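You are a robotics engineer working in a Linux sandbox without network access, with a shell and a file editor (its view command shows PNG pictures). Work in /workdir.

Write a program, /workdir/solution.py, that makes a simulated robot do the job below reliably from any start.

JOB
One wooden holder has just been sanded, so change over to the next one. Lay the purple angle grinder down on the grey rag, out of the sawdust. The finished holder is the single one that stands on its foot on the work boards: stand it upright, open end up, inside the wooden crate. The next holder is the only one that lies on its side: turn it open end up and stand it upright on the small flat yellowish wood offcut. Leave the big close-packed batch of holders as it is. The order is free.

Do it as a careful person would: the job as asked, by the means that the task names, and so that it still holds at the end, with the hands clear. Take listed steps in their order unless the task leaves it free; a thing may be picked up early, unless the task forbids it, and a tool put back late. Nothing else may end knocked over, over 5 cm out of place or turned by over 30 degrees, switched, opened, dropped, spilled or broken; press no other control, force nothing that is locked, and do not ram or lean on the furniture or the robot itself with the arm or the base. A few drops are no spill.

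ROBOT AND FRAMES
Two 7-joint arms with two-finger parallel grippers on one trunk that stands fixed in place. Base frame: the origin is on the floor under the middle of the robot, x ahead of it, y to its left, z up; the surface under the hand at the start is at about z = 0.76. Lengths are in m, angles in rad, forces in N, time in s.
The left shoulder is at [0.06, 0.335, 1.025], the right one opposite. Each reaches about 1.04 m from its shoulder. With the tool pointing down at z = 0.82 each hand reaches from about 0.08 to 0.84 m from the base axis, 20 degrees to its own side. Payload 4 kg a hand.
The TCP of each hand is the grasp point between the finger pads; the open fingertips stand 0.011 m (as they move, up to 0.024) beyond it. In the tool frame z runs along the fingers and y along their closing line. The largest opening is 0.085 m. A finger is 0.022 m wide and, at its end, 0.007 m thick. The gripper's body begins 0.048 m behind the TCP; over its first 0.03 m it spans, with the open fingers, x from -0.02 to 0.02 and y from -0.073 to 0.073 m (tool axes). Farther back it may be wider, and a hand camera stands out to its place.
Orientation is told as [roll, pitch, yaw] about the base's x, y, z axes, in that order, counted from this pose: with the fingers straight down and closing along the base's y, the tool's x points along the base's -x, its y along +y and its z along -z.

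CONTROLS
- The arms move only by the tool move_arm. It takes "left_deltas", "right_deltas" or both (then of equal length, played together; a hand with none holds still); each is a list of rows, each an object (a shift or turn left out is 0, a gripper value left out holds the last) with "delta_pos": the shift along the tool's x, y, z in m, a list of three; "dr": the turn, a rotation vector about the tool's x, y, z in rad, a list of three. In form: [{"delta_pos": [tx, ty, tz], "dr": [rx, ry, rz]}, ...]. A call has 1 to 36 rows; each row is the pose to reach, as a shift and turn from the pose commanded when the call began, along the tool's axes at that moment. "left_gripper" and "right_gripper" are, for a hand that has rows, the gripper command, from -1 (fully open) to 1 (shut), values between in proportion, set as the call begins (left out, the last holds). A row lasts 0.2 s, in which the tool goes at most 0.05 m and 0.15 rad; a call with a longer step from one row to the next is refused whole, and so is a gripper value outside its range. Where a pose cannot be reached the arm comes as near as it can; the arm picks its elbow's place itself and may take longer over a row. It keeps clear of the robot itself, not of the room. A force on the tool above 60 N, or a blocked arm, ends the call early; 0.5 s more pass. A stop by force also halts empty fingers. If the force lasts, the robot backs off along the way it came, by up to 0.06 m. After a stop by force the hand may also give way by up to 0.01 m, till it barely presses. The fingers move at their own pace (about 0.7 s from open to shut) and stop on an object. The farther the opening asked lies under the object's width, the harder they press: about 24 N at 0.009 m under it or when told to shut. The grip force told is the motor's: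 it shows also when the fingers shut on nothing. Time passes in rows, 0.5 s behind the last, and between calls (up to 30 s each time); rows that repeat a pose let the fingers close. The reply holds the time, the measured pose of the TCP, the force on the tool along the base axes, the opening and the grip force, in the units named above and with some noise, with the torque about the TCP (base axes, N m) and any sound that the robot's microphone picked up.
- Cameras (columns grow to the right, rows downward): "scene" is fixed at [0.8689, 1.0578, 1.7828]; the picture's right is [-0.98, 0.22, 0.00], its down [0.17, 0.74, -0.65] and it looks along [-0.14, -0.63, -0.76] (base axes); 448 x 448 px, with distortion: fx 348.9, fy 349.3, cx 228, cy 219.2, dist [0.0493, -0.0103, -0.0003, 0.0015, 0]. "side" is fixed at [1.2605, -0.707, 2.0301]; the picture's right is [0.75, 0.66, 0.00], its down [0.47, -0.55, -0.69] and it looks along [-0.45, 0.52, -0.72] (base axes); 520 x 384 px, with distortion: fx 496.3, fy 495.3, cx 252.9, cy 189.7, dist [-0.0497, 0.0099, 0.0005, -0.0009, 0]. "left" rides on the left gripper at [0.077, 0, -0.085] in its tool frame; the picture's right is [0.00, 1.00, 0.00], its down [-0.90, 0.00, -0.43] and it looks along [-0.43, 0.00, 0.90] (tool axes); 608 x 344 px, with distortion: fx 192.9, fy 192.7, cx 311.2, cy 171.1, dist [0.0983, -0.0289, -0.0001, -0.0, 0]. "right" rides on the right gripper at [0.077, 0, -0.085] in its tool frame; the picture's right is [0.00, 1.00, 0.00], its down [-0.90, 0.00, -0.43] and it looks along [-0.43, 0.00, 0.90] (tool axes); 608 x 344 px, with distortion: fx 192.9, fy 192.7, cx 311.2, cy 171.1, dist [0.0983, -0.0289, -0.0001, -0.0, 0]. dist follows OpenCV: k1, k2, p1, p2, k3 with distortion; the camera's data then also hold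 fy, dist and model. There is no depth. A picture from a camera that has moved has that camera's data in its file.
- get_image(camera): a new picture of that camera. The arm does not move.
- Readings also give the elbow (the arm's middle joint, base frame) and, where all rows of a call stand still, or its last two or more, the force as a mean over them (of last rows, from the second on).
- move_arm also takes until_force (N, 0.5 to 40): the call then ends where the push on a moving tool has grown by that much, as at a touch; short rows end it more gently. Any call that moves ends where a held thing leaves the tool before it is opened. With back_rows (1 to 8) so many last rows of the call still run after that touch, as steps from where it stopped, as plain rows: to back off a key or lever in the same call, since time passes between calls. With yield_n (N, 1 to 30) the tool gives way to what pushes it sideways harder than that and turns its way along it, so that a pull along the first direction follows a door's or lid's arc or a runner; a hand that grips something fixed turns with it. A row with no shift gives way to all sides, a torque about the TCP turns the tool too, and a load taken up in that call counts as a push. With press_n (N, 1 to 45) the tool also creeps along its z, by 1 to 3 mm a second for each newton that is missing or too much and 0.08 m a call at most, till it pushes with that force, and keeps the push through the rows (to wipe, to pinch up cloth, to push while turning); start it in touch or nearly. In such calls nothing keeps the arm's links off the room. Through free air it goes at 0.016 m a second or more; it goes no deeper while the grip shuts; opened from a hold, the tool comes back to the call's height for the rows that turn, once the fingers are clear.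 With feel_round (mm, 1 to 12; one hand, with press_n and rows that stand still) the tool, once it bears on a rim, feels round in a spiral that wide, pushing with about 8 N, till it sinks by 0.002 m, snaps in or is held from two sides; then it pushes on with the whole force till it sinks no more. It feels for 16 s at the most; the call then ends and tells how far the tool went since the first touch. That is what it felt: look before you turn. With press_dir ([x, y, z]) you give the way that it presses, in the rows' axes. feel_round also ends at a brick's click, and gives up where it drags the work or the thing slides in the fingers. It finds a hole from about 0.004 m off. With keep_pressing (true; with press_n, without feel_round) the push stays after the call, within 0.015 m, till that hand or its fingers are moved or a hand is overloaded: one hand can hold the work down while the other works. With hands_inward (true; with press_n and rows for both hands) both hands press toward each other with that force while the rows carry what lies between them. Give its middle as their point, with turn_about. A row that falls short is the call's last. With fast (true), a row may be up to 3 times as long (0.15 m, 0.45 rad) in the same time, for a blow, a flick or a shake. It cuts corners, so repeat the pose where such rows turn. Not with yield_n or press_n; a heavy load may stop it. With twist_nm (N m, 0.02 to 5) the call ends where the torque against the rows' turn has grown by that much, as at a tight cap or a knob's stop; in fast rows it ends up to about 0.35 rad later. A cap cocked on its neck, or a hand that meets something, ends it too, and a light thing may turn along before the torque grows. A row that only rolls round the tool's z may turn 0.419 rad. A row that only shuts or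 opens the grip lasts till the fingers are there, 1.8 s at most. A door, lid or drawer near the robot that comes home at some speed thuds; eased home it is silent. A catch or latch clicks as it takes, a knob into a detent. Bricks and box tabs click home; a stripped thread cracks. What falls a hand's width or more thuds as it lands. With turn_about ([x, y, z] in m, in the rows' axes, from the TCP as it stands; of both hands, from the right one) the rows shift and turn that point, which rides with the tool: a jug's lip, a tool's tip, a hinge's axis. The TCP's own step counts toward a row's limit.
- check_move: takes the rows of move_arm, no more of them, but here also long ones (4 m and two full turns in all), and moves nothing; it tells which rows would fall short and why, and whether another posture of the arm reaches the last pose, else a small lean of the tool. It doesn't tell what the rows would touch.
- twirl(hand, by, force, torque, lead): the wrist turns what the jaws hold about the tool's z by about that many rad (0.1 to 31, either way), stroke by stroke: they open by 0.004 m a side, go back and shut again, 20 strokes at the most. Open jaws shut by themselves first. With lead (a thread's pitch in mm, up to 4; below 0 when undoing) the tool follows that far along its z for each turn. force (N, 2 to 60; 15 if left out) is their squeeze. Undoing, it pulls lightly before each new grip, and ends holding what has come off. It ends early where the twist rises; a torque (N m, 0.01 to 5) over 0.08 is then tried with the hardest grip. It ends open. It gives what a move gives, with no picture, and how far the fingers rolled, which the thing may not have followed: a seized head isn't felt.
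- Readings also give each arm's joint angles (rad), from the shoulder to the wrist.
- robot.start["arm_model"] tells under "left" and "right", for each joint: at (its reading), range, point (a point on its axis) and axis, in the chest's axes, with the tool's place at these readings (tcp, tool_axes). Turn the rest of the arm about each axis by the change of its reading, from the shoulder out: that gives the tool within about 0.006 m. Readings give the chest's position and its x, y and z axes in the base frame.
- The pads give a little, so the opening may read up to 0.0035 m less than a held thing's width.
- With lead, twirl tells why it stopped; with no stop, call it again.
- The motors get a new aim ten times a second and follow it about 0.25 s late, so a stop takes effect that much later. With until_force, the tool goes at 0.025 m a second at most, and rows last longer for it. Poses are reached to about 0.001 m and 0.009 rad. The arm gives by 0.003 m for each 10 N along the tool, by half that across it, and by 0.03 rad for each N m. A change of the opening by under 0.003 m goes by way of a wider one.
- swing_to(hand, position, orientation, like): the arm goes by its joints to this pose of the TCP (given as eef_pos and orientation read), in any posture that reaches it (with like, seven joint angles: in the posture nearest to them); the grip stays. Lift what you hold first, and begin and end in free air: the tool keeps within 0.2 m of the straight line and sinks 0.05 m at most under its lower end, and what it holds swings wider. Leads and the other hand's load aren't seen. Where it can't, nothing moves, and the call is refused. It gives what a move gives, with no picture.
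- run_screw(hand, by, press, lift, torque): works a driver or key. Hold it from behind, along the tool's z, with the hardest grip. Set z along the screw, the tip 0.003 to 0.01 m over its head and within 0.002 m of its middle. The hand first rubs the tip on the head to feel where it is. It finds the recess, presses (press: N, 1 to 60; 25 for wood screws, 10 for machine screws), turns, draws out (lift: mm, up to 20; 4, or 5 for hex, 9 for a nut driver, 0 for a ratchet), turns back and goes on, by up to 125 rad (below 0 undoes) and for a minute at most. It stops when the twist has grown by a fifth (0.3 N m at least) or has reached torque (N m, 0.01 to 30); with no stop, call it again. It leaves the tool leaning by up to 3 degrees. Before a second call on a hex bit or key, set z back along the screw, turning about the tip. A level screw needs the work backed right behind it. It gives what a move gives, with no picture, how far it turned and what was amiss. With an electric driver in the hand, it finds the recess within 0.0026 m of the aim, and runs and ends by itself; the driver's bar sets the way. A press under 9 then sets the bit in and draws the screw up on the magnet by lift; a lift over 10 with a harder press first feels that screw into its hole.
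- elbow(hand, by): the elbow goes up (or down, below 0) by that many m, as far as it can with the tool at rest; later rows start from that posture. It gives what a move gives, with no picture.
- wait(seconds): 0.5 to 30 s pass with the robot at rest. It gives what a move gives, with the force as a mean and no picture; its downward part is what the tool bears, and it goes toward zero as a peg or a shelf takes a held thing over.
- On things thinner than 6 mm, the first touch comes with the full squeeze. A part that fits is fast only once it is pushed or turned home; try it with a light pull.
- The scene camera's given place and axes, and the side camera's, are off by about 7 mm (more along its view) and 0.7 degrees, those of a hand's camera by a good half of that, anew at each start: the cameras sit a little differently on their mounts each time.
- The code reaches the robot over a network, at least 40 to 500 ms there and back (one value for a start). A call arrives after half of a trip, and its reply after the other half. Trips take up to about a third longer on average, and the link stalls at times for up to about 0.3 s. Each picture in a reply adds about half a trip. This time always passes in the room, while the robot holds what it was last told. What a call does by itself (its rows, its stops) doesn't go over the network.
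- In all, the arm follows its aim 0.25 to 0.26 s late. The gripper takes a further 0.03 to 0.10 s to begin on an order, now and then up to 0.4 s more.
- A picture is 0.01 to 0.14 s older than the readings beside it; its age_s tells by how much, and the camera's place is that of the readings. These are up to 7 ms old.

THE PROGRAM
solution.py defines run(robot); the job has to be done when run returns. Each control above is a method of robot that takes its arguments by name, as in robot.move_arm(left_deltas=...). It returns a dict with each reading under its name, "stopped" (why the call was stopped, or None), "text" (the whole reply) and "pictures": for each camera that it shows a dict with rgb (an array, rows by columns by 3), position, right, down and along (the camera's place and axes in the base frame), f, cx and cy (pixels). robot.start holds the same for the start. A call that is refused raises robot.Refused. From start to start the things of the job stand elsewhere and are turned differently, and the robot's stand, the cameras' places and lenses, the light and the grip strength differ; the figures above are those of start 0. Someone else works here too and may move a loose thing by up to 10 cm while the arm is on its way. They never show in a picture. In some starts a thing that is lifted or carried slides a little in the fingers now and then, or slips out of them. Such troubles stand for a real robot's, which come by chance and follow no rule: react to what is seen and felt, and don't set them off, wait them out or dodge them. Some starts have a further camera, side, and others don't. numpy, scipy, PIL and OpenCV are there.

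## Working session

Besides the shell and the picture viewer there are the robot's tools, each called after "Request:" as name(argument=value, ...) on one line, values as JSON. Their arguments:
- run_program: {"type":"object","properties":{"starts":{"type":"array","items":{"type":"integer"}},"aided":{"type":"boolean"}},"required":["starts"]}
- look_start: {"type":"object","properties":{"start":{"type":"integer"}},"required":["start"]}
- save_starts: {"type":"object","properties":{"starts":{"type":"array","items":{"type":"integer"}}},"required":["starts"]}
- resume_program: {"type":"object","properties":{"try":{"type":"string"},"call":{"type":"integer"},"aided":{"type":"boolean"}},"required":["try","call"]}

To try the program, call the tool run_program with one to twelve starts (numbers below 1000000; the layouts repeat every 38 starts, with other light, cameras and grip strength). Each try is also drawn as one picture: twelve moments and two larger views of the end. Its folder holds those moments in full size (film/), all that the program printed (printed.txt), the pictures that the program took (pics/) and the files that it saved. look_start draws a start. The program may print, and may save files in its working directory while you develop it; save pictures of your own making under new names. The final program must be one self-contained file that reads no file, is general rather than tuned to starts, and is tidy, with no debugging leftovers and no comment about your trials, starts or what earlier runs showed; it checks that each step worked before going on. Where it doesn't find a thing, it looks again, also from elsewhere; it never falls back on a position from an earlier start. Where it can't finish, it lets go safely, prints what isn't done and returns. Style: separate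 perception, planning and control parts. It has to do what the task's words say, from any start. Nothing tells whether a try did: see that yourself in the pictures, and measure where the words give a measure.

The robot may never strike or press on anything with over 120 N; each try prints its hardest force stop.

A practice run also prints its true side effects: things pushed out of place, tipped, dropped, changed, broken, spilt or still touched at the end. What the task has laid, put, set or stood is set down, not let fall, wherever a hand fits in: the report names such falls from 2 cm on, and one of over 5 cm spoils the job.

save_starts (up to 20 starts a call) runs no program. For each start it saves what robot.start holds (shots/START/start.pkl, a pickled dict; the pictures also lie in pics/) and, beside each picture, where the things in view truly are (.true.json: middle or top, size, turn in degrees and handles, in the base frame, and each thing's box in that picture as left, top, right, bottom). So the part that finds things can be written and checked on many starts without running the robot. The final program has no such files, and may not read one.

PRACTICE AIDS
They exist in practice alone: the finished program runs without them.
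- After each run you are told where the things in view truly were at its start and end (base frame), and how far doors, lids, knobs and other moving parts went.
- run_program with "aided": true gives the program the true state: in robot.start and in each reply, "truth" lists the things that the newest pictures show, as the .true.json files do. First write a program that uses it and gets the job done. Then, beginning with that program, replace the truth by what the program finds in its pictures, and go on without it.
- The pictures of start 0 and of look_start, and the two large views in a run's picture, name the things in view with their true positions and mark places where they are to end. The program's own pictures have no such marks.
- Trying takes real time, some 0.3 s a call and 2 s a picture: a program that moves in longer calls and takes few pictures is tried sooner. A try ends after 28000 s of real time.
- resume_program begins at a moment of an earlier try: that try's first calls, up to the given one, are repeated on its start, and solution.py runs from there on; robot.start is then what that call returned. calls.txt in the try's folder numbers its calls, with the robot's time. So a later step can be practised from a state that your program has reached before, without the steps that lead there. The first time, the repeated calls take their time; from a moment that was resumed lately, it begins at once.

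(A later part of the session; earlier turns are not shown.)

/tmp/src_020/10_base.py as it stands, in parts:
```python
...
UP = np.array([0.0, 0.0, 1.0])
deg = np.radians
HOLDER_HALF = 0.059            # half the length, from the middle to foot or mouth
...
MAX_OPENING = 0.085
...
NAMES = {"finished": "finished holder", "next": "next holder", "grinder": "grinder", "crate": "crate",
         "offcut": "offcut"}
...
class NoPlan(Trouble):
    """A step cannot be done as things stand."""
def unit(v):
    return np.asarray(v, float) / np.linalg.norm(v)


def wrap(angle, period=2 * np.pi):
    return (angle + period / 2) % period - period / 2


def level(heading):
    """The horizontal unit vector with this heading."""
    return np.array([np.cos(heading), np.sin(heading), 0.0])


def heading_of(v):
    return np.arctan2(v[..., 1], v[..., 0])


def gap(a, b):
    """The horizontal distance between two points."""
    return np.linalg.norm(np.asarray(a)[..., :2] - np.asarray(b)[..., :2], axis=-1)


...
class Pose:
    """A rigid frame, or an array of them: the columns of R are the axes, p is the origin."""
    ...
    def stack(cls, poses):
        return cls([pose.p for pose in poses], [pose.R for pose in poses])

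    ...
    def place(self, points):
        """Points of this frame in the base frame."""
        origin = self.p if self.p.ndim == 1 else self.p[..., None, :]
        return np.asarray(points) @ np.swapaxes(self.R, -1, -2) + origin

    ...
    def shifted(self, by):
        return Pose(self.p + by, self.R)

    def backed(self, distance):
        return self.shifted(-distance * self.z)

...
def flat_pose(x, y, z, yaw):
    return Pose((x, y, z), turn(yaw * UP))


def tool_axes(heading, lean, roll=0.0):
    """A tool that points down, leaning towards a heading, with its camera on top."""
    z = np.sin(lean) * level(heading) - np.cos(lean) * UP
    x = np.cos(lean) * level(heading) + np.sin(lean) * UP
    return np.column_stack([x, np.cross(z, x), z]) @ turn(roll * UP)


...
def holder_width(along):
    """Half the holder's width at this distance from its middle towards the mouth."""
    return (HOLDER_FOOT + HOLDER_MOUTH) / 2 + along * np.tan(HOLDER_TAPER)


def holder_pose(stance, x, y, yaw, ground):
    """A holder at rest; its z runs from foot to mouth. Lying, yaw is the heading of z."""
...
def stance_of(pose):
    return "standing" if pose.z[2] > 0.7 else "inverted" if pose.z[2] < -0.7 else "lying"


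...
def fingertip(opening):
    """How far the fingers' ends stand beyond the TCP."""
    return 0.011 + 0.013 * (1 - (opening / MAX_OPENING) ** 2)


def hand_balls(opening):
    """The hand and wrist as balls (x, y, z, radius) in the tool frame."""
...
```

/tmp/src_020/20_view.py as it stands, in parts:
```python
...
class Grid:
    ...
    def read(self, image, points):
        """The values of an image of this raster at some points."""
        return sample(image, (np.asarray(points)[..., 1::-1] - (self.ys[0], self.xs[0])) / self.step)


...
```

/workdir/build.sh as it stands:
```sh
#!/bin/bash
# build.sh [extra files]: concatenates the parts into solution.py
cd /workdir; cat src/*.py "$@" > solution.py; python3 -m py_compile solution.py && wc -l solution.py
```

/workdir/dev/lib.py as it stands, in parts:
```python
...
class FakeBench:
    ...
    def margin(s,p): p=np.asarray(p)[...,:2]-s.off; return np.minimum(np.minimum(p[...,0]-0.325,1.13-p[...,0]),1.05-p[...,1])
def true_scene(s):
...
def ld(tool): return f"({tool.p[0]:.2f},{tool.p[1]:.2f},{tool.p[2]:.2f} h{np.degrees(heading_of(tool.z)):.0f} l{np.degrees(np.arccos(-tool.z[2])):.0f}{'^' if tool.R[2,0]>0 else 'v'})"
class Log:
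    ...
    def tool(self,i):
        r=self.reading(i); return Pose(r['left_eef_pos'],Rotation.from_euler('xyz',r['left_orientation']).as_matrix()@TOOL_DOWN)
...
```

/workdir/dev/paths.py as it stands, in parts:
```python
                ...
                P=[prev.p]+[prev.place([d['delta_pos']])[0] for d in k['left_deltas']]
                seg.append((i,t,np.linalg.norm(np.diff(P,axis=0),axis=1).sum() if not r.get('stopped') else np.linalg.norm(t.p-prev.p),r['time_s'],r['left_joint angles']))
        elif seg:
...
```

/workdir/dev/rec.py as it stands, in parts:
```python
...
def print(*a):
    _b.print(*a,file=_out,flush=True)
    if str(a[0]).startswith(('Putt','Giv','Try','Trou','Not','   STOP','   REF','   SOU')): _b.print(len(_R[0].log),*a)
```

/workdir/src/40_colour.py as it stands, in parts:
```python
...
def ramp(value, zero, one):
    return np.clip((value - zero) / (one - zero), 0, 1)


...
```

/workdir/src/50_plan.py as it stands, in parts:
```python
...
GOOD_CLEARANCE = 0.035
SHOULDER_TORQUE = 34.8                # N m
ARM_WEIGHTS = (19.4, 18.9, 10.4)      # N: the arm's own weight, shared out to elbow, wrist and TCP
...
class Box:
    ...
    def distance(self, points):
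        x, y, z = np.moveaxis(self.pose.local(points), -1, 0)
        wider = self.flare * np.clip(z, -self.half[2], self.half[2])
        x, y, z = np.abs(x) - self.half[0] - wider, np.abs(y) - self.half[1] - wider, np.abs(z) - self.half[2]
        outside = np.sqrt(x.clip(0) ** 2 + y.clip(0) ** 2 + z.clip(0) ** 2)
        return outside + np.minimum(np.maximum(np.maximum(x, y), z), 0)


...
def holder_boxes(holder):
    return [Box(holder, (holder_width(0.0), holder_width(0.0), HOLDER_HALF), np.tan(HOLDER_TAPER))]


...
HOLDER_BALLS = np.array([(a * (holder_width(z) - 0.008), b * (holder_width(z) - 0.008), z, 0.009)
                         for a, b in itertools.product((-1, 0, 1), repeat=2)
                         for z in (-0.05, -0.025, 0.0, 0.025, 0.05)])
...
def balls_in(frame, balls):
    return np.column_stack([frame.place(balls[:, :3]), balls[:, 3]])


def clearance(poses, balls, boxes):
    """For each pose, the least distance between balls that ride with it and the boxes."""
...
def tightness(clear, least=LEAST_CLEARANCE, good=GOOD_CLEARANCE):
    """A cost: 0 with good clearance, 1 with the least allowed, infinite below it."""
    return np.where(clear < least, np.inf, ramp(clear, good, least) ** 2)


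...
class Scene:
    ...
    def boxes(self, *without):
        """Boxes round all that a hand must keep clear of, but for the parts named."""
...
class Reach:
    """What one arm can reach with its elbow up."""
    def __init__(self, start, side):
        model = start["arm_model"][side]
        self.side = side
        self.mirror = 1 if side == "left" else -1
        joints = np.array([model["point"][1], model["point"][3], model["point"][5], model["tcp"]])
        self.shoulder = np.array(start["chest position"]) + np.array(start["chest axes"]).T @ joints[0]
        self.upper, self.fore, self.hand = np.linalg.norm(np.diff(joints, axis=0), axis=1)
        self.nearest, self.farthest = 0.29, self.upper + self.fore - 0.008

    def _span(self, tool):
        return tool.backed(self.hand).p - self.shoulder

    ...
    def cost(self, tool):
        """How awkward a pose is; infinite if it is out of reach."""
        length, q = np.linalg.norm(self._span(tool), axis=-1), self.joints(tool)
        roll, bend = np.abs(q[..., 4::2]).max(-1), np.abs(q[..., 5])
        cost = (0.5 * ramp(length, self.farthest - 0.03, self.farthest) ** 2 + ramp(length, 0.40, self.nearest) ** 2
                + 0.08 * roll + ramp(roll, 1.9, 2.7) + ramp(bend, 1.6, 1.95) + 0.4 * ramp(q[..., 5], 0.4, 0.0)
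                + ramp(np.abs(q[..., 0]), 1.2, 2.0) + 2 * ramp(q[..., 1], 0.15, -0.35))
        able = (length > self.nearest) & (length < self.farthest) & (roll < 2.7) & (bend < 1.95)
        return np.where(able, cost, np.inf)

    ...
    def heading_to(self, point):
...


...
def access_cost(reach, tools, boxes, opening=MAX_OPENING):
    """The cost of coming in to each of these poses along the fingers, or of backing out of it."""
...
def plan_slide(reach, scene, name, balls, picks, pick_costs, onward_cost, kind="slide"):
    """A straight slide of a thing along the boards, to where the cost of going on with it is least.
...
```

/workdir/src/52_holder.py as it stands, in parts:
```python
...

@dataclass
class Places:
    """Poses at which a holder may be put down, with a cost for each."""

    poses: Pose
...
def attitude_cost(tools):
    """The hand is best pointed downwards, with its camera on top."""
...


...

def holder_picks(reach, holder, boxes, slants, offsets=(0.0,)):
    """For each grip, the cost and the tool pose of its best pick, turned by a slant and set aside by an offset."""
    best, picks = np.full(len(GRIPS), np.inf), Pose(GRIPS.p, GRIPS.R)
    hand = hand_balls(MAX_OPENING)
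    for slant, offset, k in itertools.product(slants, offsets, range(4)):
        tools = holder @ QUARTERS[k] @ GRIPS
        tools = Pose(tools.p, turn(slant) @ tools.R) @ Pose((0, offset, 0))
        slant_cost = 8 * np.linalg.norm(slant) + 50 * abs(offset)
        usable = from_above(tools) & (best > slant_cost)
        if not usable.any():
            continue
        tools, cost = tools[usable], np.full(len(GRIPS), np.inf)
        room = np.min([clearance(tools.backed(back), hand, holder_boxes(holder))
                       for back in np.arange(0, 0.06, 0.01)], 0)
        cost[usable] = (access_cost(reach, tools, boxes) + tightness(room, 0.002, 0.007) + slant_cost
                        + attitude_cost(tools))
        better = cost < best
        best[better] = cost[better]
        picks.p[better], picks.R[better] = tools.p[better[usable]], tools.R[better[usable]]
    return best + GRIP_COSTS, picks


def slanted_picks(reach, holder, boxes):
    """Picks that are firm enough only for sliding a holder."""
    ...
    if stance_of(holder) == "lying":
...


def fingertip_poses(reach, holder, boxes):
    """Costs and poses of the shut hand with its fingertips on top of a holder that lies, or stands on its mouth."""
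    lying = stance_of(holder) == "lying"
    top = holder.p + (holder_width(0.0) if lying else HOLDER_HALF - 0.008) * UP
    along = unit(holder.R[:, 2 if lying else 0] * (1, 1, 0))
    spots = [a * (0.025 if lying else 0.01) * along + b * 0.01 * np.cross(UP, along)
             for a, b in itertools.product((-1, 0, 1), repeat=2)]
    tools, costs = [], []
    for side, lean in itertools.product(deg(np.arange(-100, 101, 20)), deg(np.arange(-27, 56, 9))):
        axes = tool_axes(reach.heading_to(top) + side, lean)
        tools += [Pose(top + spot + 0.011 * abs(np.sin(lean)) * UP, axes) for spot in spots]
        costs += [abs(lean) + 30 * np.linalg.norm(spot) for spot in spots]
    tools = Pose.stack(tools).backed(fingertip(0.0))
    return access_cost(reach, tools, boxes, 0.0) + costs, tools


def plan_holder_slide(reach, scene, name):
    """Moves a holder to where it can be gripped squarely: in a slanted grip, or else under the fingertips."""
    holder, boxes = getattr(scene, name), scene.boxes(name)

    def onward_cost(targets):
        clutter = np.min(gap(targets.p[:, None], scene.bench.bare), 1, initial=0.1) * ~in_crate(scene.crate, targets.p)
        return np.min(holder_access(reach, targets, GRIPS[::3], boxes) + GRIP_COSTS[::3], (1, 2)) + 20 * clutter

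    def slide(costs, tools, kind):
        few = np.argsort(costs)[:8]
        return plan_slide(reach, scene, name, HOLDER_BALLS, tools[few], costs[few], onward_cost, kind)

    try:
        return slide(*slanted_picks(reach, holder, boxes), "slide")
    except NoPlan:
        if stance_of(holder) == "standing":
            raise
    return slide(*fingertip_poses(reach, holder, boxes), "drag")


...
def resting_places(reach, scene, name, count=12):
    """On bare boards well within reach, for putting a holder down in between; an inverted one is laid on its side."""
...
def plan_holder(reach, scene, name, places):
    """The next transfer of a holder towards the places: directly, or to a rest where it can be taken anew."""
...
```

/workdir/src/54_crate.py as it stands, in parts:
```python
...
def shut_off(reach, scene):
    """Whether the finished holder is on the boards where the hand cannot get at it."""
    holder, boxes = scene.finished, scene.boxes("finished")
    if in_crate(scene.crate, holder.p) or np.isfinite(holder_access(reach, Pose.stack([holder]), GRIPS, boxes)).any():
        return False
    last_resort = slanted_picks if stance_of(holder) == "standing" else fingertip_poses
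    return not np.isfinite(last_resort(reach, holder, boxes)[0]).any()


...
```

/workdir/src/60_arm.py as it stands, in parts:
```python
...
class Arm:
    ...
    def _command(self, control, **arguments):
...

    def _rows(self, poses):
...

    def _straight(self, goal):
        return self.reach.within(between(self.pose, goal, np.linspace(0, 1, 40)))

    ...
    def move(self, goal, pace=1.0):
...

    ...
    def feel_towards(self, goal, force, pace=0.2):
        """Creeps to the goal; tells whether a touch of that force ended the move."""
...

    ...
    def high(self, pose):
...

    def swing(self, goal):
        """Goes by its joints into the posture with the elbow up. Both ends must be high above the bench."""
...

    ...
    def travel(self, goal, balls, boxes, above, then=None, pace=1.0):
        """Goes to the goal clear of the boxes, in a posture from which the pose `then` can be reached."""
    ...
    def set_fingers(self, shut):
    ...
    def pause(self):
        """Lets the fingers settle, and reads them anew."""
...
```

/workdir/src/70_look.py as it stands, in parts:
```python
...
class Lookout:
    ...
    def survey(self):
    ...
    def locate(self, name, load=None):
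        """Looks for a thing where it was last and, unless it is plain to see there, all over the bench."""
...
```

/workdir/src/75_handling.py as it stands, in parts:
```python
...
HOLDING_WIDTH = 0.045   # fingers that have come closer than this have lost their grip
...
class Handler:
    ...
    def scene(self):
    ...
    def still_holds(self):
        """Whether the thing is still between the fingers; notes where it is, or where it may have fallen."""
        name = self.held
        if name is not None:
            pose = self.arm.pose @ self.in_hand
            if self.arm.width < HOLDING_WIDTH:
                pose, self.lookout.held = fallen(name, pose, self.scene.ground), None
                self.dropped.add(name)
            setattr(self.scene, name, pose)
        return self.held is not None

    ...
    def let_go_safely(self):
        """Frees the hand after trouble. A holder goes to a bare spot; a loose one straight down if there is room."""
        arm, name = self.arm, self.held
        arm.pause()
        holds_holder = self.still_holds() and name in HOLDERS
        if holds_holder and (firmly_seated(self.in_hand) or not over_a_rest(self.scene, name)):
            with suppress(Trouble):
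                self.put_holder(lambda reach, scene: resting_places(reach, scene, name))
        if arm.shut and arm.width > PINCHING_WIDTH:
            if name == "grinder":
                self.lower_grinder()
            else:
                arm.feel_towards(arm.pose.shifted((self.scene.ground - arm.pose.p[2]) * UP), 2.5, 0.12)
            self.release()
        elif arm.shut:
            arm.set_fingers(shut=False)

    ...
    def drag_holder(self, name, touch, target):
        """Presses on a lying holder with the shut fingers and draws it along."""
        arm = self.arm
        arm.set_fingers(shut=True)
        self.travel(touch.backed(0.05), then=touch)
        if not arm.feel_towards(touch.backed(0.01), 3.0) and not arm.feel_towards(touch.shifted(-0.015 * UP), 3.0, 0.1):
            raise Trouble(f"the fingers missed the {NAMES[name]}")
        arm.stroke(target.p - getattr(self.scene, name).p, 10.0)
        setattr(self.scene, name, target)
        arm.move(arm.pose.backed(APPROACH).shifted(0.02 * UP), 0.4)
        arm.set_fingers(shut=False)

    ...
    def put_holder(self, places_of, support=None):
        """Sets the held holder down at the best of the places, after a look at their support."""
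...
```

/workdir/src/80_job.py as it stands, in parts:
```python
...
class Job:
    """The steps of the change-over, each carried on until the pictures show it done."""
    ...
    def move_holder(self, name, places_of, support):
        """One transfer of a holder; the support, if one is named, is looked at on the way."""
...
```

```bash
cd /workdir && python3 - <<'E'
import re
p='src/75_handling.py'; s=open(p).read()
old="""                self.put_holder(lambda reach, scene: resting_places(reach, scene, name))
        if arm.shut and"""
new="""                self.put_holder(lambda reach, scene: resting_places(reach, scene, name))
            arm.pause()
            self.still_holds()
        if arm.shut and"""
assert old in s; s=s.replace(old,new)
old="            if self.arm.width < HOLDING_WIDTH:\n"
new="            if self.arm.width < HOLDING_WIDTH or not self.arm.shut:\n"
assert old in s; s=s.replace(old,new)
open(p,'w').write(s)
E
cat > /tmp/p.py <<'E'
import sys; sys.path.insert(0,'/workdir/dev')
from lib import *
rng=np.random.default_rng(0); D=[]
for s in range(28):
    S,st=true_scene(s); R=Reach(st,'left'); ds=[]
    while len(ds)<300:
        h=S.finished.shifted(rng.uniform(0.05,0.1)*level(rng.uniform(0,2*np.pi)))
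        if clearance(h,HOLDER_BALLS,S.boxes('finished','bench'))>0 and S.bench.margin(h.p)>0.0: ds.append(gap(h.p,R.shoulder))
    D+=ds; print(s,S.finished.p[:2].round(3),round(float(gap(S.finished.p,R.shoulder)),3),np.mean(np.array(ds)>1.035).round(2),end=' | ')
D=np.array(D); print(); print([(t,np.mean(D>t).round(4)) for t in (1.0,1.02,1.035,1.05,1.065,1.08,1.09)])
E
python3 /tmp/p.py
```

```text
0 [1.019 0.22 ] 0.966 0.13 | 1 [0.98  0.189] 0.93 0.0 | 2 [0.764 0.227] 0.715 0.0 | 3 [0.868 0.124] 0.836 0.0 | 4 [0.859 0.193] 0.816 0.0 | 5 [0.897 0.29 ] 0.84 0.0 | 6 [0.9   0.118] 0.868 0.0 | 7 [0.942 0.142] 0.9 0.0 | 8 [0.853 0.134] 0.816 0.0 | 9 [0.846 0.156] 0.805 0.0 | 10 [0.901 0.179] 0.857 0.0 | 11 [0.854 0.098] 0.829 0.0 | 12 [0.843 0.147] 0.804 0.0 | 13 [0.759 0.107] 0.733 0.0 | 14 [0.807 0.223] 0.756 0.0 | 15 [0.877 0.132] 0.842 0.0 | 16 [1.015 0.184] 0.965 0.08 | 17 [1.011 0.115] 0.973 0.19 | 18 [0.991 0.132] 0.954 0.05 | 19 [0.984 0.149] 0.942 0.0 | 20 [0.901 0.11 ] 0.87 0.0 | 21 [1.052 0.161] 1.008 0.36 | 22 [0.928 0.226] 0.876 0.0 | 23 [1.031 0.145] 0.99 0.31 | 24 [0.951 0.223] 0.898 0.0 | 25 [1.06  0.198] 1.008 0.31 | 26 [0.761 0.143] 0.728 0.0 | 27 [0.755 0.096] 0.733 0.0 | 
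[(1.0, np.float64(0.1144)), (1.02, np.float64(0.078)), (1.035, np.float64(0.0511)), (1.05, np.float64(0.0295)), (1.065, np.float64(0.0131)), (1.08, np.float64(0.0019)), (1.09, np.float64(0.0002))]
```

```bash
cd /workdir && cp -r src /tmp/src_024 && python3 - <<'E'
def sub(p,old,new):
    s=open(p).read(); assert s.count(old)==1,(p,old,s.count(old)); open(p,'w').write(s.replace(old,new))
p='src/50_plan.py'
sub(p,"        self.nearest, self.farthest = 0.29, self.upper + self.fore - 0.008\n",
      "        self.nearest, self.farthest = 0.29, self.upper + self.fore - STRETCH - 0.002\n")
sub(p,"SHOULDER_TORQUE = 34.8 ","STRETCH = 0.006         # the last bit of the arm's reach, used only where nothing else will do\nSHOULDER_TORQUE = 34.8 ")
sub(p,"""                + ramp(np.abs(q[..., 0]), 1.2, 2.0) + 2 * ramp(q[..., 1], 0.15, -0.35))
        able = (length > self.nearest) & (length < self.farthest) & (roll < 2.7) & (bend < 1.95)
""","""                + ramp(np.abs(q[..., 0]), 1.2, 2.0) + 2 * ramp(q[..., 1], 0.15, -0.35) + 4 * (length > self.farthest))
        able = (length > self.nearest) & (length < self.farthest + STRETCH) & (roll < 2.7) & (bend < 1.95)
""")
sub('src/60_arm.py',"np.linspace(0, 1, 40)))","np.linspace(0, 1, 40)), -STRETCH + 0.001)")
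p='src/52_holder.py'
sub(p,'''def fingertip_poses(reach, holder, boxes):
    """Costs and poses of the shut hand with its fingertips on top of a holder that lies, or stands on its mouth."""
    lying = stance_of(holder) == "lying"
    top = holder.p + (holder_width(0.0) if lying else HOLDER_HALF - 0.008) * UP
    along = unit(holder.R[:, 2 if lying else 0] * (1, 1, 0))
    spots = [a * (0.025 if lying else 0.01) * along + b * 0.01 * np.cross(UP, along)
             for a, b in itertools.product((-1, 0, 1), repeat=2)]
    tools, costs = [], []
    for side, lean in itertools.product(deg(np.arange(-100, 101, 20)), deg(np.arange(-27, 56, 9))):
''','''def nipping_picks(reach, holder, boxes):
    """Costs and poses of the open hand stretched out nearly level, with only the fingers' ends round a holder."""
    middle, body = holder.p + (0.008 if stance_of(holder) == "lying" else 0.044) * UP, holder_boxes(holder)
    shifts = np.array(list(itertools.product(np.arange(-0.07, 0, 0.002), np.arange(-0.03, 0.031, 0.002), [0])))
    tools = [Pose(flat_pose(*middle, heading).place(shifts), tool_axes(heading, lean))
             for heading in reach.heading_to(middle) + deg(np.arange(-24, 25, 4)) for lean in deg((72, 77, 82))]
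    tools = Pose(np.concatenate([tool.p for tool in tools]), np.concatenate([tool.R for tool in tools]))
    slant = np.arccos(np.abs(tools.R[..., 1] @ holder.R[:, :2]).max(1).clip(max=1))
    bite = -body[0].distance(tools.place([(0, side * 0.022, fingertip(0.07)) for side in (-1, 1)])).max(1)
    cost = reach.cost(tools) + 8 * slant + 4 * tightness(bite, 0.004, 0.012) + np.where(slant < deg(28), 0, np.inf)
    few = np.argsort(cost)[:1000]
    return cost[few] + access_cost(reach, tools[few], boxes) + threading_cost(tools[few], holder), tools[few]


def fingertip_poses(reach, holder, boxes):
    """Costs and poses of the shut hand with its fingertips on top of a holder that lies, or stands on its mouth."""
    lying = stance_of(holder) == "lying"
    top = holder.p + (holder_width(0.0) if lying else HOLDER_HALF - 0.008) * UP
    along = unit(holder.R[:, 2 if lying else 0] * (1, 1, 0))
    spots = [a * (0.025 if lying else 0.01) * along + b * 0.01 * np.cross(UP, along)
             for a, b in itertools.product((-1, 0, 1), repeat=2)]
    tools, costs = [], []
    for side, lean in itertools.product(deg(np.arange(-100, 101, 20)), deg(np.arange(-27, 82, 9))):
''')
sub(p,'''def holder_picks(reach''','''def threading_cost(tools, holder):
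    """The cost of the open fingers passing close by the holder on their way in."""
    hand = hand_balls(MAX_OPENING)
    room = np.min([clearance(tools.backed(back), hand, holder_boxes(holder)) for back in np.arange(0, 0.06, 0.01)], 0)
    return tightness(room, 0.002, 0.007)


def holder_picks(reach''')
sub(p,'''    hand = hand_balls(MAX_OPENING)
    for slant, offset''','''    for slant, offset''')
sub(p,'''        room = np.min([clearance(tools.backed(back), hand, holder_boxes(holder))
                       for back in np.arange(0, 0.06, 0.01)], 0)
        cost[usable] = (access_cost(reach, tools, boxes) + tightness(room, 0.002, 0.007) + slant_cost
                        + attitude_cost(tools))
''','''        cost[usable] = (access_cost(reach, tools, boxes) + threading_cost(tools, holder) + slant_cost
                        + attitude_cost(tools))
''')
sub(p,'''def plan_holder_slide(reach, scene, name):
    """Moves a holder to where it can be gripped squarely: in a slanted grip, or else under the fingertips."""
''','''def sliding_ways(reach, holder, boxes):
    """The ways of moving a holder that cannot be gripped squarely, the surest first: kind, costs and tool poses."""
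    yield "slide", *slanted_picks(reach, holder, boxes)
    yield "slide", *nipping_picks(reach, holder, boxes)
    if stance_of(holder) != "standing":
        yield "drag", *fingertip_poses(reach, holder, boxes)


def plan_holder_slide(reach, scene, name):
    """Moves a holder to where it can be gripped squarely."""
''')
sub(p,'''    def slide(costs, tools, kind):
        few = np.argsort(costs)[:8]
        return plan_slide(reach, scene, name, HOLDER_BALLS, tools[few], costs[few], onward_cost, kind)

    try:
        return slide(*slanted_picks(reach, holder, boxes), "slide")
    except NoPlan:
        if stance_of(holder) == "standing":
            raise
    return slide(*fingertip_poses(reach, holder, boxes), "drag")
''','''    for kind, costs, tools in sliding_ways(reach, holder, boxes):
        few = np.argsort(costs)[:8]
        with suppress(NoPlan):
            return plan_slide(reach, scene, name, HOLDER_BALLS, tools[few], costs[few], onward_cost, kind)
    raise NoPlan(f"the hand cannot get at the {NAMES[name]}")
''')
sub('src/54_crate.py','''    last_resort = slanted_picks if stance_of(holder) == "standing" else fingertip_poses
    return not np.isfinite(last_resort(reach, holder, boxes)[0]).any()
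''','''    return not any(np.isfinite(costs).any() for _, costs, _ in sliding_ways(reach, holder, boxes))
''')
sub('src/75_handling.py','''        self.travel(touch.backed(0.05), then=touch)
        if not arm.feel_towards(touch.backed(0.01), 3.0) and not arm.feel_towards(touch.shifted(-0.015 * UP), 3.0, 0.1):
''','''        over = touch.shifted(0.012 * UP)
        self.travel(over.backed(0.04), then=touch)
        if not arm.feel_towards(over, 3.0) and not arm.feel_towards(touch.shifted(-0.015 * UP), 3.0, 0.1):
''')
E
cat > /tmp/p.py <<'E'
import sys; sys.path.insert(0,'/workdir/dev')
from lib import *
S,st=true_scene(25); R=Reach(st,'left'); h0=R.heading_to((1.119,0.207))
for stance in ('standing','lying'):
  for rel in ((0,10,19,30,45) if stance=='standing' else (0,20,45,70,90,135,160,180)):
    out={}
    for d in np.arange(0.99,1.11,0.005):
        p=R.shoulder+d*level(h0); h=holder_pose(stance,p[0],p[1],h0+deg(rel),S.ground); B=S.boxes('finished')
        t0=time.time()
        if np.isfinite(holder_picks(R,h,B,np.outer(deg((0,4,-4,8,-8)),UP))[0]).any(): out['square']=round(d,3); continue
        for i,(k,c,t) in enumerate(sliding_ways(R,h,B)):
            if np.isfinite(c).any(): out[i]=(round(d,3),ld(t[np.argmin(c)])[-12:]); break
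        else: break
    print(stance,rel,out,round(time.time()-t0,1),flush=True)
E
python3 /tmp/p.py
```

```text
standing 0 {'square': np.float64(1.05), 1: (np.float64(1.075), '89 h-7 l82^)')} 2.0
standing 10 {'square': np.float64(1.05), 1: (np.float64(1.075), '89 h-7 l82^)')} 2.1
standing 19 {'square': np.float64(1.04), 0: (np.float64(1.05), '87 h-4 l80^)'), 1: (np.float64(1.07), '89 h-3 l82^)')} 2.7
standing 30 {'square': np.float64(1.015), 0: (np.float64(1.05), '87 h-7 l80^)'), 1: (np.float64(1.065), '89 h-3 l82^)')} 2.0
standing 45 {0: (np.float64(1.03), '.87 h8 l80^)'), 1: (np.float64(1.04), '89 h13 l82^)')} 2.0
lying 0 {'square': np.float64(1.055), 1: (np.float64(1.09), '82 h-7 l77^)')} 2.8
lying 20 {'square': np.float64(1.04), 0: (np.float64(1.06), '82 h-9 l67^)'), 1: (np.float64(1.08), '82 h-3 l77^)')} 3.0
lying 45 {0: (np.float64(1.03), '.82 h7 l66^)'), 1: (np.float64(1.04), '82 h13 l77^)'), 2: (np.float64(1.075), '86 h-7 l81^)')} 3.1
lying 70 {2: (np.float64(1.07), '86 h-7 l81^)')} 2.4
lying 90 {2: (np.float64(1.06), '86 h-7 l81^)')} 2.2
lying 135 {2: (np.float64(1.075), '86 h-7 l81^)')} 2.2
lying 160 {'square': np.float64(0.99), 0: (np.float64(1.06), '82 h-7 l77^)'), 1: (np.float64(1.08), '82 h-7 l77^)')} 2.1
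lying 180 {'square': np.float64(1.06), 1: (np.float64(1.09), '82 h-7 l77^)')} 2.3
```

```bash
cd /workdir && python3 - <<'E'
def sub(p,old,new):
    s=open(p).read(); assert s.count(old)==1,(p,old,s.count(old)); open(p,'w').write(s.replace(old,new))
p='src/52_holder.py'
sub(p,'''    """Costs and poses of the shut hand with its fingertips on top of a holder that lies, or stands on its mouth."""
    lying = stance_of(holder) == "lying"
    top = holder.p + (holder_width(0.0) if lying else HOLDER_HALF - 0.008) * UP
    along = unit(holder.R[:, 2 if lying else 0] * (1, 1, 0))
    spots = [a * (0.025 if lying else 0.01) * along + b * 0.01 * np.cross(UP, along)
             for a, b in itertools.product((-1, 0, 1), repeat=2)]
''','''    """Costs and poses of the shut hand with its fingertips on top of a holder."""
    stance = stance_of(holder)
    length, width, height = TOP_FACE[stance]
    top, along = holder.p + height * UP, unit(holder.R[:, 2 if stance == "lying" else 0] * (1, 1, 0))
    spots = [a * length * along + b * width * np.cross(UP, along) for a, b in itertools.product((-1, 0, 1), repeat=2)]
''')
sub(p,'''

@dataclass
class Places:''','''# Where fingertips can bear on a holder: half the length and width of that part, and its height over the middle.
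TOP_FACE = {"lying": (0.025, 0.010, 0.032), "inverted": (0.010, 0.010, 0.051), "standing": (0.026, 0.026, 0.059)}


@dataclass
class Places:''')
sub(p,'''    if stance_of(holder) != "standing":
        yield''','''    if stance_of(holder) != "standing" or gap(holder.p, reach.shoulder) > reach.farthest + reach.hand:
        yield''')
E
sed -n 1,16p src/52_holder.py
cat > dev/far.py <<'E'


# ---- dev tail: put the finished holder far out, then fetch it
CASES=[("standing",19,1.066),("standing",45,1.062),("lying",0,1.083),("lying",90,1.05),("standing",0,1.068),("lying",45,1.06)]
def _work(self):
    arm=self.arm; R=arm.reach; hand=self.hand
    for a in (self.arm, self.idle_arm): a.move(a.high(a.pose))
    for a in (self.idle_arm, self.arm): a.swing(a.home)
    self.lookout.survey()
    h0=deg(-12)
    for stance,rel,d in CASES:
      try:
        p=R.shoulder+0.93*level(h0); goal=holder_pose(stance,p[0],p[1],h0+deg(rel),self.scene.ground)
        for k in range(5):
            h=self.scene.finished
            if stance_of(h)==stance and gap(h.p,goal.p)<0.012 and abs(wrap(heading_of(h.R[:,2 if stance=='lying' else 0])-h0-deg(rel),np.pi/2))<0.08: break
            try: self.move_holder("finished",lambda r,s:Places(Pose.stack([goal]),np.zeros(1)),None)
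            except Trouble as e:
                print('Trouble in set-up',e); hand.let_go_safely(); self.lookout.locate("finished")
        h=self.scene.finished; out=level(R.heading_to(h.p))
        z=self.scene.ground+0.030
        tool=Pose((*h.p[:2],z),tool_axes(R.heading_to(h.p),deg(76))).shifted(-0.10*out)
        hand.travel(tool); arm._command(arm.robot.move_arm,**arm._rows([arm.pose]*5),left_gripper=0.25)
        pts=balls_in(h,HOLDER_BALLS); near=-((pts[:,:3]-h.p)@out-0.009).min()-(0.012 if rel==45 else 0.003)
        end=Pose((*(R.shoulder+(d-near-0.021)*out)[:2],z),tool.R)
        arm.move(end,0.15); arm.move(tool,0.5); arm.set_fingers(False)
        self.scene.finished=Pose((*(R.shoulder+d*out)[:2],h.p[2]),h.R)
        self.lookout.locate("finished")
        for k in range(4):
            h=self.scene.finished
            print('Try',stance,rel,'now',stance_of(h),round(float(gap(h.p,R.shoulder)),3),round(float(np.degrees(wrap(heading_of(h.R[:,2 if stance_of(h)=='lying' else 0])-R.heading_to(h.p),np.pi)))))
            t=plan_holder(R,self.scene,"finished",resting_places(R,self.scene,"finished"))
            if gap(h.p,R.shoulder)<0.99: break
            try: self.move_holder("finished",lambda r,s:resting_places(r,s,"finished"),None)
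            except NoPlan: raise
            except Trouble as e:
                print('Trouble',e); hand.let_go_safely(); self.lookout.locate("finished")
      except Trouble as e: print('Giving up case',e); hand.let_go_safely()
Job.work=_work
E
./build.sh dev/rec.py dev/far.py
```

```text
# =============================================================================
# Planning: moving a holder
# =============================================================================

REGRIP_COST = 2.0
SAFE_REACH = 0.80   # a holder that falls no farther out than this can be picked up again
SHALLOW = 0.022     # a grip this far back from a lying holder's axis keeps the fingers clear of cloth under it
# Where fingertips can bear on a holder: half the length and width of that part, and its height over the middle.
TOP_FACE = {"lying": (0.025, 0.010, 0.032), "inverted": (0.010, 0.010, 0.051), "standing": (0.026, 0.026, 0.059)}


@dataclass
class Places:
    """Poses at which a holder may be put down, with a cost for each."""
2670 solution.py
```

Request:
run_program(starts=[1,25], aided=true)

```text
start 1: the program ran to its end; ended at 1553 s after 759 calls; force stops 0; side effects: none; picture: runs/025_start1/film.png
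truly, at the start (base frame, m): angle grinder middle [0.764, -0.038, 0.816], turned -4.0 degrees; grey rag middle [0.6, 0.189, 0.795]; rough wooden holder middle [0.98, 0.189, 0.841], turned 22.0 degrees; crate top [0.972, 0.514, 0.794], turned 173.0 degrees; rough wooden holder middle [0.635, 0.82, 0.814], turned -160.0 degrees; wood offcut middle [0.453, 0.491, 0.793], turned -57.0 degrees; sanded wooden holder middle [0.381, -0.44, 0.819], turned -89.0 degrees; sanded wooden holder middle [0.453, -0.454, 0.819], turned 91.0 degrees; sanded wooden holder middle [0.384, -0.526, 0.819], turned 0.0 degrees; sanded wooden holder middle [0.453, -0.374, 0.819], turned 179.0 degrees; sanded wooden holder middle [0.456, -0.535, 0.819], turned 0.0 degrees; sanded wooden holder middle [0.529, -0.461, 0.819], turned -180.0 degrees; sanded wooden holder middle [0.388, -0.607, 0.819], turned -90.0 degrees; sanded wooden holder middle [0.533, -0.537, 0.819], turned -90.0 degrees; sanded wooden holder middle [0.461, -0.613, 0.819], turned -91.0 degrees; sanded wooden holder middle [0.605, -0.452, 0.819], turned -90.0 degrees
truly, at the end (base frame, m): angle grinder middle [0.764, -0.038, 0.816], turned -4.0 degrees; grey rag middle [0.6, 0.189, 0.795]; rough wooden holder middle [0.906, 0.114, 0.841], turned -14.0 degrees; crate top [0.972, 0.514, 0.794], turned 173.0 degrees; rough wooden holder middle [0.635, 0.82, 0.814], turned -160.0 degrees; wood offcut middle [0.453, 0.491, 0.793], turned -57.0 degrees; sanded wooden holder middle [0.453, -0.454, 0.819], turned 91.0 degrees; sanded wooden holder middle [0.381, -0.44, 0.819], turned -89.0 degrees; sanded wooden holder middle [0.456, -0.535, 0.819], turned 0.0 degrees; sanded wooden holder middle [0.529, -0.461, 0.819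], turned -180.0 degrees; sanded wooden holder middle [0.453, -0.374, 0.819], turned 179.0 degrees; sanded wooden holder middle [0.384, -0.526, 0.819], turned 0.0 degrees; sanded wooden holder middle [0.533, -0.537, 0.819], turned -90.0 degrees; sanded wooden holder middle [0.461, -0.613, 0.819], turned -91.0 degrees; sanded wooden holder middle [0.605, -0.452, 0.819], turned -90.0 degrees; sanded wooden holder middle [0.388, -0.607, 0.819], turned -90.0 degrees
truly, parts that move: sanding pad turns from 0 (shut) to 360 (open) degrees: -0 at the start, -0 to -0 on the way, -0 at the end; grinder switch slides from 0 (shut) to 12 (open) mm: -0 at the start, -0 to -0 on the way, -0 at the end; speed dial turns from 0 (shut) to 180 (open) degrees: 90 at the start, 90 to 90 on the way, 90 at the end
88 Try standing 19 now standing 1.06 89
118 Try standing 19 now standing 0.869 -87
118 Trouble in set-up the holder's place cannot be reached
131 Trouble in set-up the holder's place cannot be reached
144 Trouble in set-up the holder's place cannot be reached
158 Trouble in set-up the holder's place cannot be reached
171 Trouble in set-up the holder's place cannot be reached
212 Try standing 45 now standing 1.072 90
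243 Try standing 45 now standing 0.877 -88
379 Try lying 0 now standing 1.078 89
410 Try lying 0 now standing 0.865 90
410 Trouble in set-up the holder's place cannot be reached
422 Trouble in set-up the holder's place cannot be reached
432 Trouble in set-up the holder's place cannot be reached
442 Trouble in set-up the holder's place cannot be reached
457 Trouble in set-up the holder's place cannot be reached
490 Try lying 90 now standing 1.052 -90
509    STOP 509 move_arm stopped in row 4 (left hand): the arm was blocked; the commanded pose is now the measured one
509 Trouble the arm was stopped: stopped in row 4 (left hand): the arm was blocked; the commanded pose is now the measured one
537 Try lying 90 now standing 0.863 88
587 Try standing 0 now standing 1.072 90
620 Try standing 0 now standing 0.882 -88
620 Trouble in set-up the holder's place cannot be reached
637 Trouble in set-up the holder's place cannot be reached
650 Trouble in set-up the holder's place cannot be reached
669 Trouble in set-up the holder's place cannot be reached
680 Trouble in set-up the holder's place cannot be reached
723 Try lying 45 now standing 1.071 90
754 Try lying 45 now standing 0.874 -89
759 Not done: standing the finished holder in the crate.
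759 Not done: standing the next holder on the offcut.
759 Not done: laying the grinder on the rag.

start 25: the program ran to its end; ended at 2051 s after 874 calls; force stops 0; side effects: none; picture: runs/025_start25/film.png
truly, at the start (base frame, m): angle grinder middle [0.764, -0.038, 0.816], turned -4.0 degrees; grey rag middle [0.6, 0.189, 0.795]; rough wooden holder middle [1.06, 0.198, 0.841], turned 68.0 degrees; crate top [0.905, 0.527, 0.794], turned 0.0 degrees; rough wooden holder middle [0.635, 0.82, 0.814], turned -160.0 degrees; wood offcut middle [0.492, 0.569, 0.793], turned 8.0 degrees; sanded wooden holder middle [0.529, -0.461, 0.819], turned -180.0 degrees; sanded wooden holder middle [0.453, -0.454, 0.819], turned 91.0 degrees; sanded wooden holder middle [0.533, -0.537, 0.819], turned -90.0 degrees; sanded wooden holder middle [0.456, -0.535, 0.819], turned 0.0 degrees; sanded wooden holder middle [0.605, -0.452, 0.819], turned -90.0 degrees; sanded wooden holder middle [0.611, -0.533, 0.819], turned 0.0 degrees; sanded wooden holder middle [0.453, -0.374, 0.819], turned 179.0 degrees; sanded wooden holder middle [0.381, -0.44, 0.819], turned -89.0 degrees; sanded wooden holder middle [0.384, -0.526, 0.819], turned 0.0 degrees; sanded wooden holder middle [0.461, -0.613, 0.819], turned -91.0 degrees
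truly, at the end (base frame, m): angle grinder middle [0.764, -0.038, 0.816], turned -4.0 degrees; grey rag middle [0.6, 0.189, 0.795]; rough wooden holder middle [0.967, 0.178, 0.841], turned -12.0 degrees; crate top [0.905, 0.527, 0.794], turned 0.0 degrees; rough wooden holder middle [0.635, 0.82, 0.814], turned -160.0 degrees; wood offcut middle [0.492, 0.569, 0.793], turned 8.0 degrees; sanded wooden holder middle [0.453, -0.454, 0.819], turned 91.0 degrees; sanded wooden holder middle [0.381, -0.44, 0.819], turned -89.0 degrees; sanded wooden holder middle [0.456, -0.535, 0.819], turned 0.0 degrees; sanded wooden holder middle [0.529, -0.461, 0.819], turned -180.0 degrees; sanded wooden holder middle [0.453, -0.374, 0.819], turned 179.0 degrees; sanded wooden holder middle [0.384, -0.526, 0.819], turned 0.0 degrees; sanded wooden holder middle [0.533, -0.537, 0.819], turned -90.0 degrees; sanded wooden holder middle [0.461, -0.613, 0.819], turned -91.0 degrees; sanded wooden holder middle [0.605, -0.452, 0.819], turned -90.0 degrees; sanded wooden holder middle [0.388, -0.607, 0.819], turned -90.0 degrees
truly, parts that move: sanding pad turns from 0 (shut) to 360 (open) degrees: -0 at the start, -0 to -0 on the way, -0 at the end; grinder switch slides from 0 (shut) to 12 (open) mm: -0 at the start, -0 to -0 on the way, -0 at the end; speed dial turns from 0 (shut) to 180 (open) degrees: 90 at the start, 90 to 90 on the way, 90 at the end
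97 Try standing 19 now standing 1.064 -90
132 Try standing 19 now standing 0.925 90
132 Trouble in set-up the holder's place cannot be reached
147 Trouble in set-up the holder's place cannot be reached
164 Trouble in set-up the holder's place cannot be reached
181 Trouble in set-up the holder's place cannot be reached
193 Trouble in set-up the holder's place cannot be reached
236 Try standing 45 now standing 1.073 -90
272 Try standing 45 now standing 0.893 -89
286 Trouble in set-up the holder cannot be put there as it is held
289    STOP 289 move_arm stopped in row 4 (left hand): the held thing left the tool; the commanded pose is now the measured one
421 Try lying 0 now standing 1.078 -90
432 Trouble the arm fell short
451 Try lying 0 now lying 0.982 -11
451 Trouble in set-up the holder's place cannot be reached
464 Trouble in set-up the holder's place cannot be reached
479 Trouble in set-up the holder's place cannot be reached
496 Trouble in set-up the holder's place cannot be reached
511 Trouble in set-up the holder's place cannot be reached
555 Try lying 90 now lying 1.009 3
584 Try lying 90 now lying 0.947 23
605    STOP 605 move_arm stopped in row 16 (left hand): the held thing left the tool; the commanded pose is now the measured one
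605 Trouble in set-up the arm was stopped: stopped in row 16 (left hand): the held thing left the tool; the commanded pose is now the measured one
708 Try standing 0 now standing 1.07 90
738 Try standing 0 now standing 0.931 90
738 Trouble in set-up the holder's place cannot be reached
753 Trouble in set-up the holder's place cannot be reached
766 Trouble in set-up the holder's place cannot be reached
783 Trouble in set-up the holder's place cannot be reached
800 Trouble in set-up the holder's place cannot be reached
840 Try lying 45 now standing 1.074 90
871 Try lying 45 now standing 0.92 88
874 Not done: standing the finished holder in the crate.
874 Not done: standing the next holder on the offcut.
874 Not done: laying the grinder on the rag.
```

```bash
cd /workdir && awk '$1>=490 && $1<=537' runs/025_start1/trace.txt | head -30; echo; awk '$1>=410 && $1<=451' runs/025_start25/trace.txt; echo;  awk '$1>=88 && $1<=118' runs/025_start1/trace.txt; cat dev/calls.py
```

```text
 490 see finished 0.59 [1.09  0.116 0.843] err[0, 0, 2] tilt 0/0
 490 plan_holder (1.069,0.120,0.877 h-12 l80^) skew 0 -> [0.904 0.148 0.843] place
 490 plan_holder (1.069,0.120,0.877 h-12 l80^) skew 0 -> [0.904 0.148 0.843] place
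 499 track 0.53 d[-1, 1, 0] err[-1, 0, 2] tilt 0/0
 500 feel_towards False left 2mm (1.008,0.133,0.886 h-12 l80^)
 501 track 0.55 d[0, 0, 0] err[0, 0, 2] tilt 0/0
 502 feel_towards False left 1mm (1.069,0.121,0.877 h-12 l80^)
 503 grasp 0.0682
 507 find 0.66 d[1, 0, -4] 0deg err[0, 0, -2] tilt 1/1
 519 find 0.65 d[0, 0, 1] 0deg err[0, 0, 0] tilt 0/0
 521 feel_towards True left 16mm (0.882,0.154,0.878 h-15 l80^)
 537 see finished 0.56 [0.904 0.148 0.843] err[0, 0, 2] tilt 0/0
 537 plan_holder (0.904,0.148,0.885 h-15 l35^) skew 0 -> [0.904 0.148 0.843] place
 537 plan_holder (0.896,0.150,0.881 h-15 l45^) skew 0 -> [0.972 0.142 0.843] place

 421 see finished 0.61 [1.122 0.144 0.841] err[0, -1, 0] tilt 0/0
 421 plan_holder (1.073,0.153,0.915 h-10 l81^) skew 0 -> [1.001 0.214 0.841] drag
 421 plan_holder (1.073,0.153,0.915 h-10 l81^) skew 0 -> [1.001 0.214 0.841] drag
 430 feel_towards False left 1mm (1.073,0.154,0.928 h-10 l81^)
 431 feel_towards True left 10mm (1.075,0.152,0.909 h-10 l81^)
 451 see finished 0.49 [1.031 0.175 0.814] err[-1, -1, 0] tilt 87/87
 451 plan_holder (0.994,0.189,0.824 h-21 l47^) skew 0 -> [1.    0.212 0.814] place

  88 see finished 0.58 [1.099 0.115 0.843] err[0, 0, 2] tilt 0/0
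  88 plan_holder (1.062,0.123,0.887 h-12 l82^) skew 1 -> [0.899 0.115 0.843] slide
  88 plan_holder (1.062,0.123,0.887 h-12 l82^) skew 1 -> [0.899 0.115 0.843] slide
  97 track 0.53 d[-1, 0, 0] err[-1, 0, 2] tilt 0/0
  98 feel_towards False left 1mm (1.003,0.133,0.895 h-11 l82^)
  99 track 0.53 d[-1, 0, 0] err[-1, 0, 2] tilt 0/0
 100 feel_towards False left 2mm (1.060,0.122,0.885 h-11 l82^)
 101 grasp 0.0694
 104 feel_towards True left 15mm (0.861,0.122,0.886 h-11 l82^)
 118 see finished 0.57 [0.902 0.114 0.843] err[1, 0, 2] tilt 0/0
 118 plan_holder (0.902,0.114,0.885 h-12 l35^) skew 0 -> [0.904 0.148 0.843] place
import sys; sys.path.insert(0,'/workdir/dev')
from lib import *
L=Log(sys.argv[1]); a,b=int(sys.argv[2]),int(sys.argv[3])
for i in range(a,b+1):
    n,k,r=L.log[i-1]
    if isinstance(r,str): print(i,n,'REF',r[:100]); continue
    if n=='check_move': continue
    if n=='get_image':
        c=tr(r.get('truth') or [],'crate'); print(i,n,c and (c['top'],c['yaw'])); continue
    t=L.tool(i); print(i,n,len(k.get('left_deltas',[])),f"({t.p[0]:.3f},{t.p[1]:.3f},{t.p[2]:.3f})",ld(t)[-12:],'F',r['left_force'],'w',r['left_width'],'t',r['time_s'],(r.get('stopped') or '')[:60])
```

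```bash
cd /workdir && cat > /tmp/c2.py <<'E'
import sys; sys.path.insert(0,'/workdir/dev')
from lib import *
L=Log(sys.argv[1]); a,b=int(sys.argv[2]),int(sys.argv[3]); R=Reach(L.start,'left')
for i in range(a,b+1):
    n,k,r=L.log[i-1]
    if isinstance(r,str): print(i,n,'REF',r[:100]); continue
    if n=='check_move': print(i,n,r['text'][28:120].replace('\n',' ')); continue
    if n=='get_image': continue
    t=L.tool(i); print(i,n,len(k.get('left_deltas',[])),f"({t.p[0]:.3f},{t.p[1]:.3f},{t.p[2]:.3f})",ld(t)[-12:],'F',r['left_force'],'q',np.round(r['left_joint angles'],2).tolist(),'m',round(float(R.upper+R.fore-np.linalg.norm(R._span(t))),4),'t',r['time_s'],(r.get('stopped') or '')[:60])
E
cp /tmp/c2.py dev/c2.py; python3 dev/c2.py 025_start1 494 519; echo;  python3 dev/c2.py 025_start25 428 437; python3 - <<'E'
import sys; sys.path.insert(0,'/workdir/dev')
from lib import *
L=Log('025_start25'); print(L.log[431][2]['text'][:600])
E
```

```text
494 move_arm 15 (0.982,0.136,1.032) 3 h-12 l80^) F [0.1, 0.9, 0.2] q [0.34, 1.05, 0.32, 1.05, 0.22, -0.35, -0.47] m 0.096 t 1027.8 
495 check_move 
496 move_arm 7 (0.984,0.139,0.892) 9 h-12 l80^) F [-0.8, 0.3, 0.9] q [0.37, 1.28, 0.4, 1.03, 0.05, -0.55, -0.43] m 0.0925 t 1030.7 
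497 elbow 0 (0.984,0.140,0.893) 9 h-12 l80^) F [0.0, 0.2, 0.8] q [0.33, 1.27, 0.3, 1.03, 0.04, -0.54, -0.33] m 0.0924 t 1031.9 
498 check_move 
500 move_arm 7 (1.008,0.133,0.886) 9 h-12 l80^) F [-0.5, -0.2, 0.0] q [0.31, 1.34, 0.3, 0.87, 0.04, -0.45, -0.33] m 0.0665 t 1034.6 
502 move_arm 13 (1.069,0.121,0.877) 8 h-12 l80^) F [0.1, -0.5, -0.5] q [0.22, 1.61, 0.2, 0.21, 0.18, -0.07, -0.39] m 0.0044 t 1038.7 
503 move_arm 5 (1.068,0.120,0.878) 8 h-12 l80^) F [1.1, -0.5, 0.6] q [0.22, 1.61, 0.21, 0.21, 0.18, -0.07, -0.38] m 0.0049 t 1040.8 
505 move_arm 5 (1.066,0.121,0.884) 8 h-12 l79^) F [-0.5, -0.5, -0.9] q [0.22, 1.56, 0.17, 0.29, 0.22, -0.07, -0.38] m 0.0079 t 1042.7 
507 wait 0 (1.066,0.121,0.888) 9 h-12 l79^) F [-0.1, 1.0, -1.3] q [0.22, 1.55, 0.16, 0.29, 0.22, -0.08, -0.38] m 0.0081 t 1044.0 
508 check_move 
509 move_arm 4 (1.065,0.121,0.895) 9 h-12 l78^) F [0.6, 0.0, -0.1] q [0.22, 1.53, 0.11, 0.3, 0.26, -0.06, -0.37] m 0.009 t 1046.4 stopped in row 4 (left hand): the arm was blocked; the comma
510 wait 0 (1.065,0.121,0.891) 9 h-12 l78^) F [-0.2, 0.0, -1.2] q [0.22, 1.53, 0.11, 0.3, 0.26, -0.06, -0.37] m 0.0092 t 1047.5 
511 check_move 
512 move_arm 4 (1.063,0.122,0.894) 9 h-12 l77^) F [-0.1, 0.6, -0.2] q [0.21, 1.51, 0.08, 0.34, 0.29, -0.05, -0.36] m 0.0109 t 1049.2 
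513 check_move 
514 move_arm 13 (0.885,0.153,0.927) 3 h-15 l81^) F [-0.6, 0.2, -1.1] q [0.33, 1.05, 0.26, 1.52, 0.13, -0.84, -0.3] m 0.1954 t 1052.7 
515 check_move 
516 move_arm 3 (0.883,0.154,0.911) 1 h-15 l80^) F [-0.3, 0.6, -0.5] q [0.33, 1.07, 0.26, 1.52, 0.12, -0.85, -0.29] m 0.1956 t 1054.0 
517 check_move 
519 wait 0 (0.883,0.154,0.911) 1 h-15 l80^) F [-0.2, -0.3, -0.4] q [0.33, 1.07, 0.26, 1.52, 0.12, -0.85, -0.29] m 0.1956 t 1055.5 

428 move_arm 6 (1.036,0.161,0.932) 3 h-10 l81^) F [0.3, 0.0, -0.2] q [0.28, 1.33, 0.34, 0.76, 0.1, -0.35, -0.42] m 0.0503 t 1007.0 
429 check_move 
430 move_arm 9 (1.073,0.154,0.928) 3 h-10 l81^) F [-0.1, -0.5, -0.6] q [0.2, 1.49, 0.22, 0.34, 0.26, -0.1, -0.48] m 0.0111 t 1010.4 
431 move_arm 12 (1.075,0.152,0.909) 1 h-10 l81^) F [-0.4, -0.3, 0.7] q [0.2, 1.53, 0.22, 0.3, 0.25, -0.12, -0.47] m 0.0086 t 1013.5 stopped in row 11 (left hand): the force on the tool changed
432 move_arm 26 (0.953,0.223,0.830) 3 h-10 l81^) F [-0.2, 0.6, 0.2] q [0.23, 1.33, 0.3, 1.19, 0.1, -0.8, -0.35] m 0.1235 t 1019.8 
433 wait 0 (0.954,0.222,0.830) 3 h-10 l81^) F [-0.4, -0.7, -0.7] q [0.23, 1.33, 0.3, 1.19, 0.1, -0.8, -0.35] m 0.1233 t 1021.2 
434 move_arm 5 (0.953,0.222,0.830) 3 h-11 l81^) F [0.0, 0.6, 0.8] q [0.23, 1.33, 0.3, 1.19, 0.1, -0.8, -0.35] m 0.1234 t 1024.1 
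435 check_move 
436 move_arm 8 (0.954,0.224,0.991) 9 h-10 l81^) F [0.3, 0.3, 0.0] q [0.21, 1.03, 0.26, 1.27, 0.24, -0.6, -0.41] m 0.1405 t 1027.6 
437 check_move 
time_s: 1019.8
left_eef_pos: [0.9533, 0.2225, 0.8298]
left_orientation: [0.017, 1.417, 2.976]
left_force: [-0.2, 0.6, 0.2]
left_ft_torque: [0.02, -0.05, 0.01]
left_width: 0.0001
left_grip_force: 31.5
left_joint angles: [0.23, 1.332, 0.298, 1.192, 0.096, -0.805, -0.353]
left_elbow: [0.4594, 0.2426, 1.1256]
right_eef_pos: [0.45, -0.4599, 1.1998]
right_orientation: [-0.002, 0.524, -3.142]
right_force: [0.4, -0.2, -0.6]
right_ft_torque: [0.02, -0.02, -0.01]
right_width: 0.0854
right_grip_force: 0.0
right_joint angles: [-0.464, -0.106, 0.04, 1.599, -0.262, 1.196, 0.548]
right_elbow: [0.0179, -0.316
```

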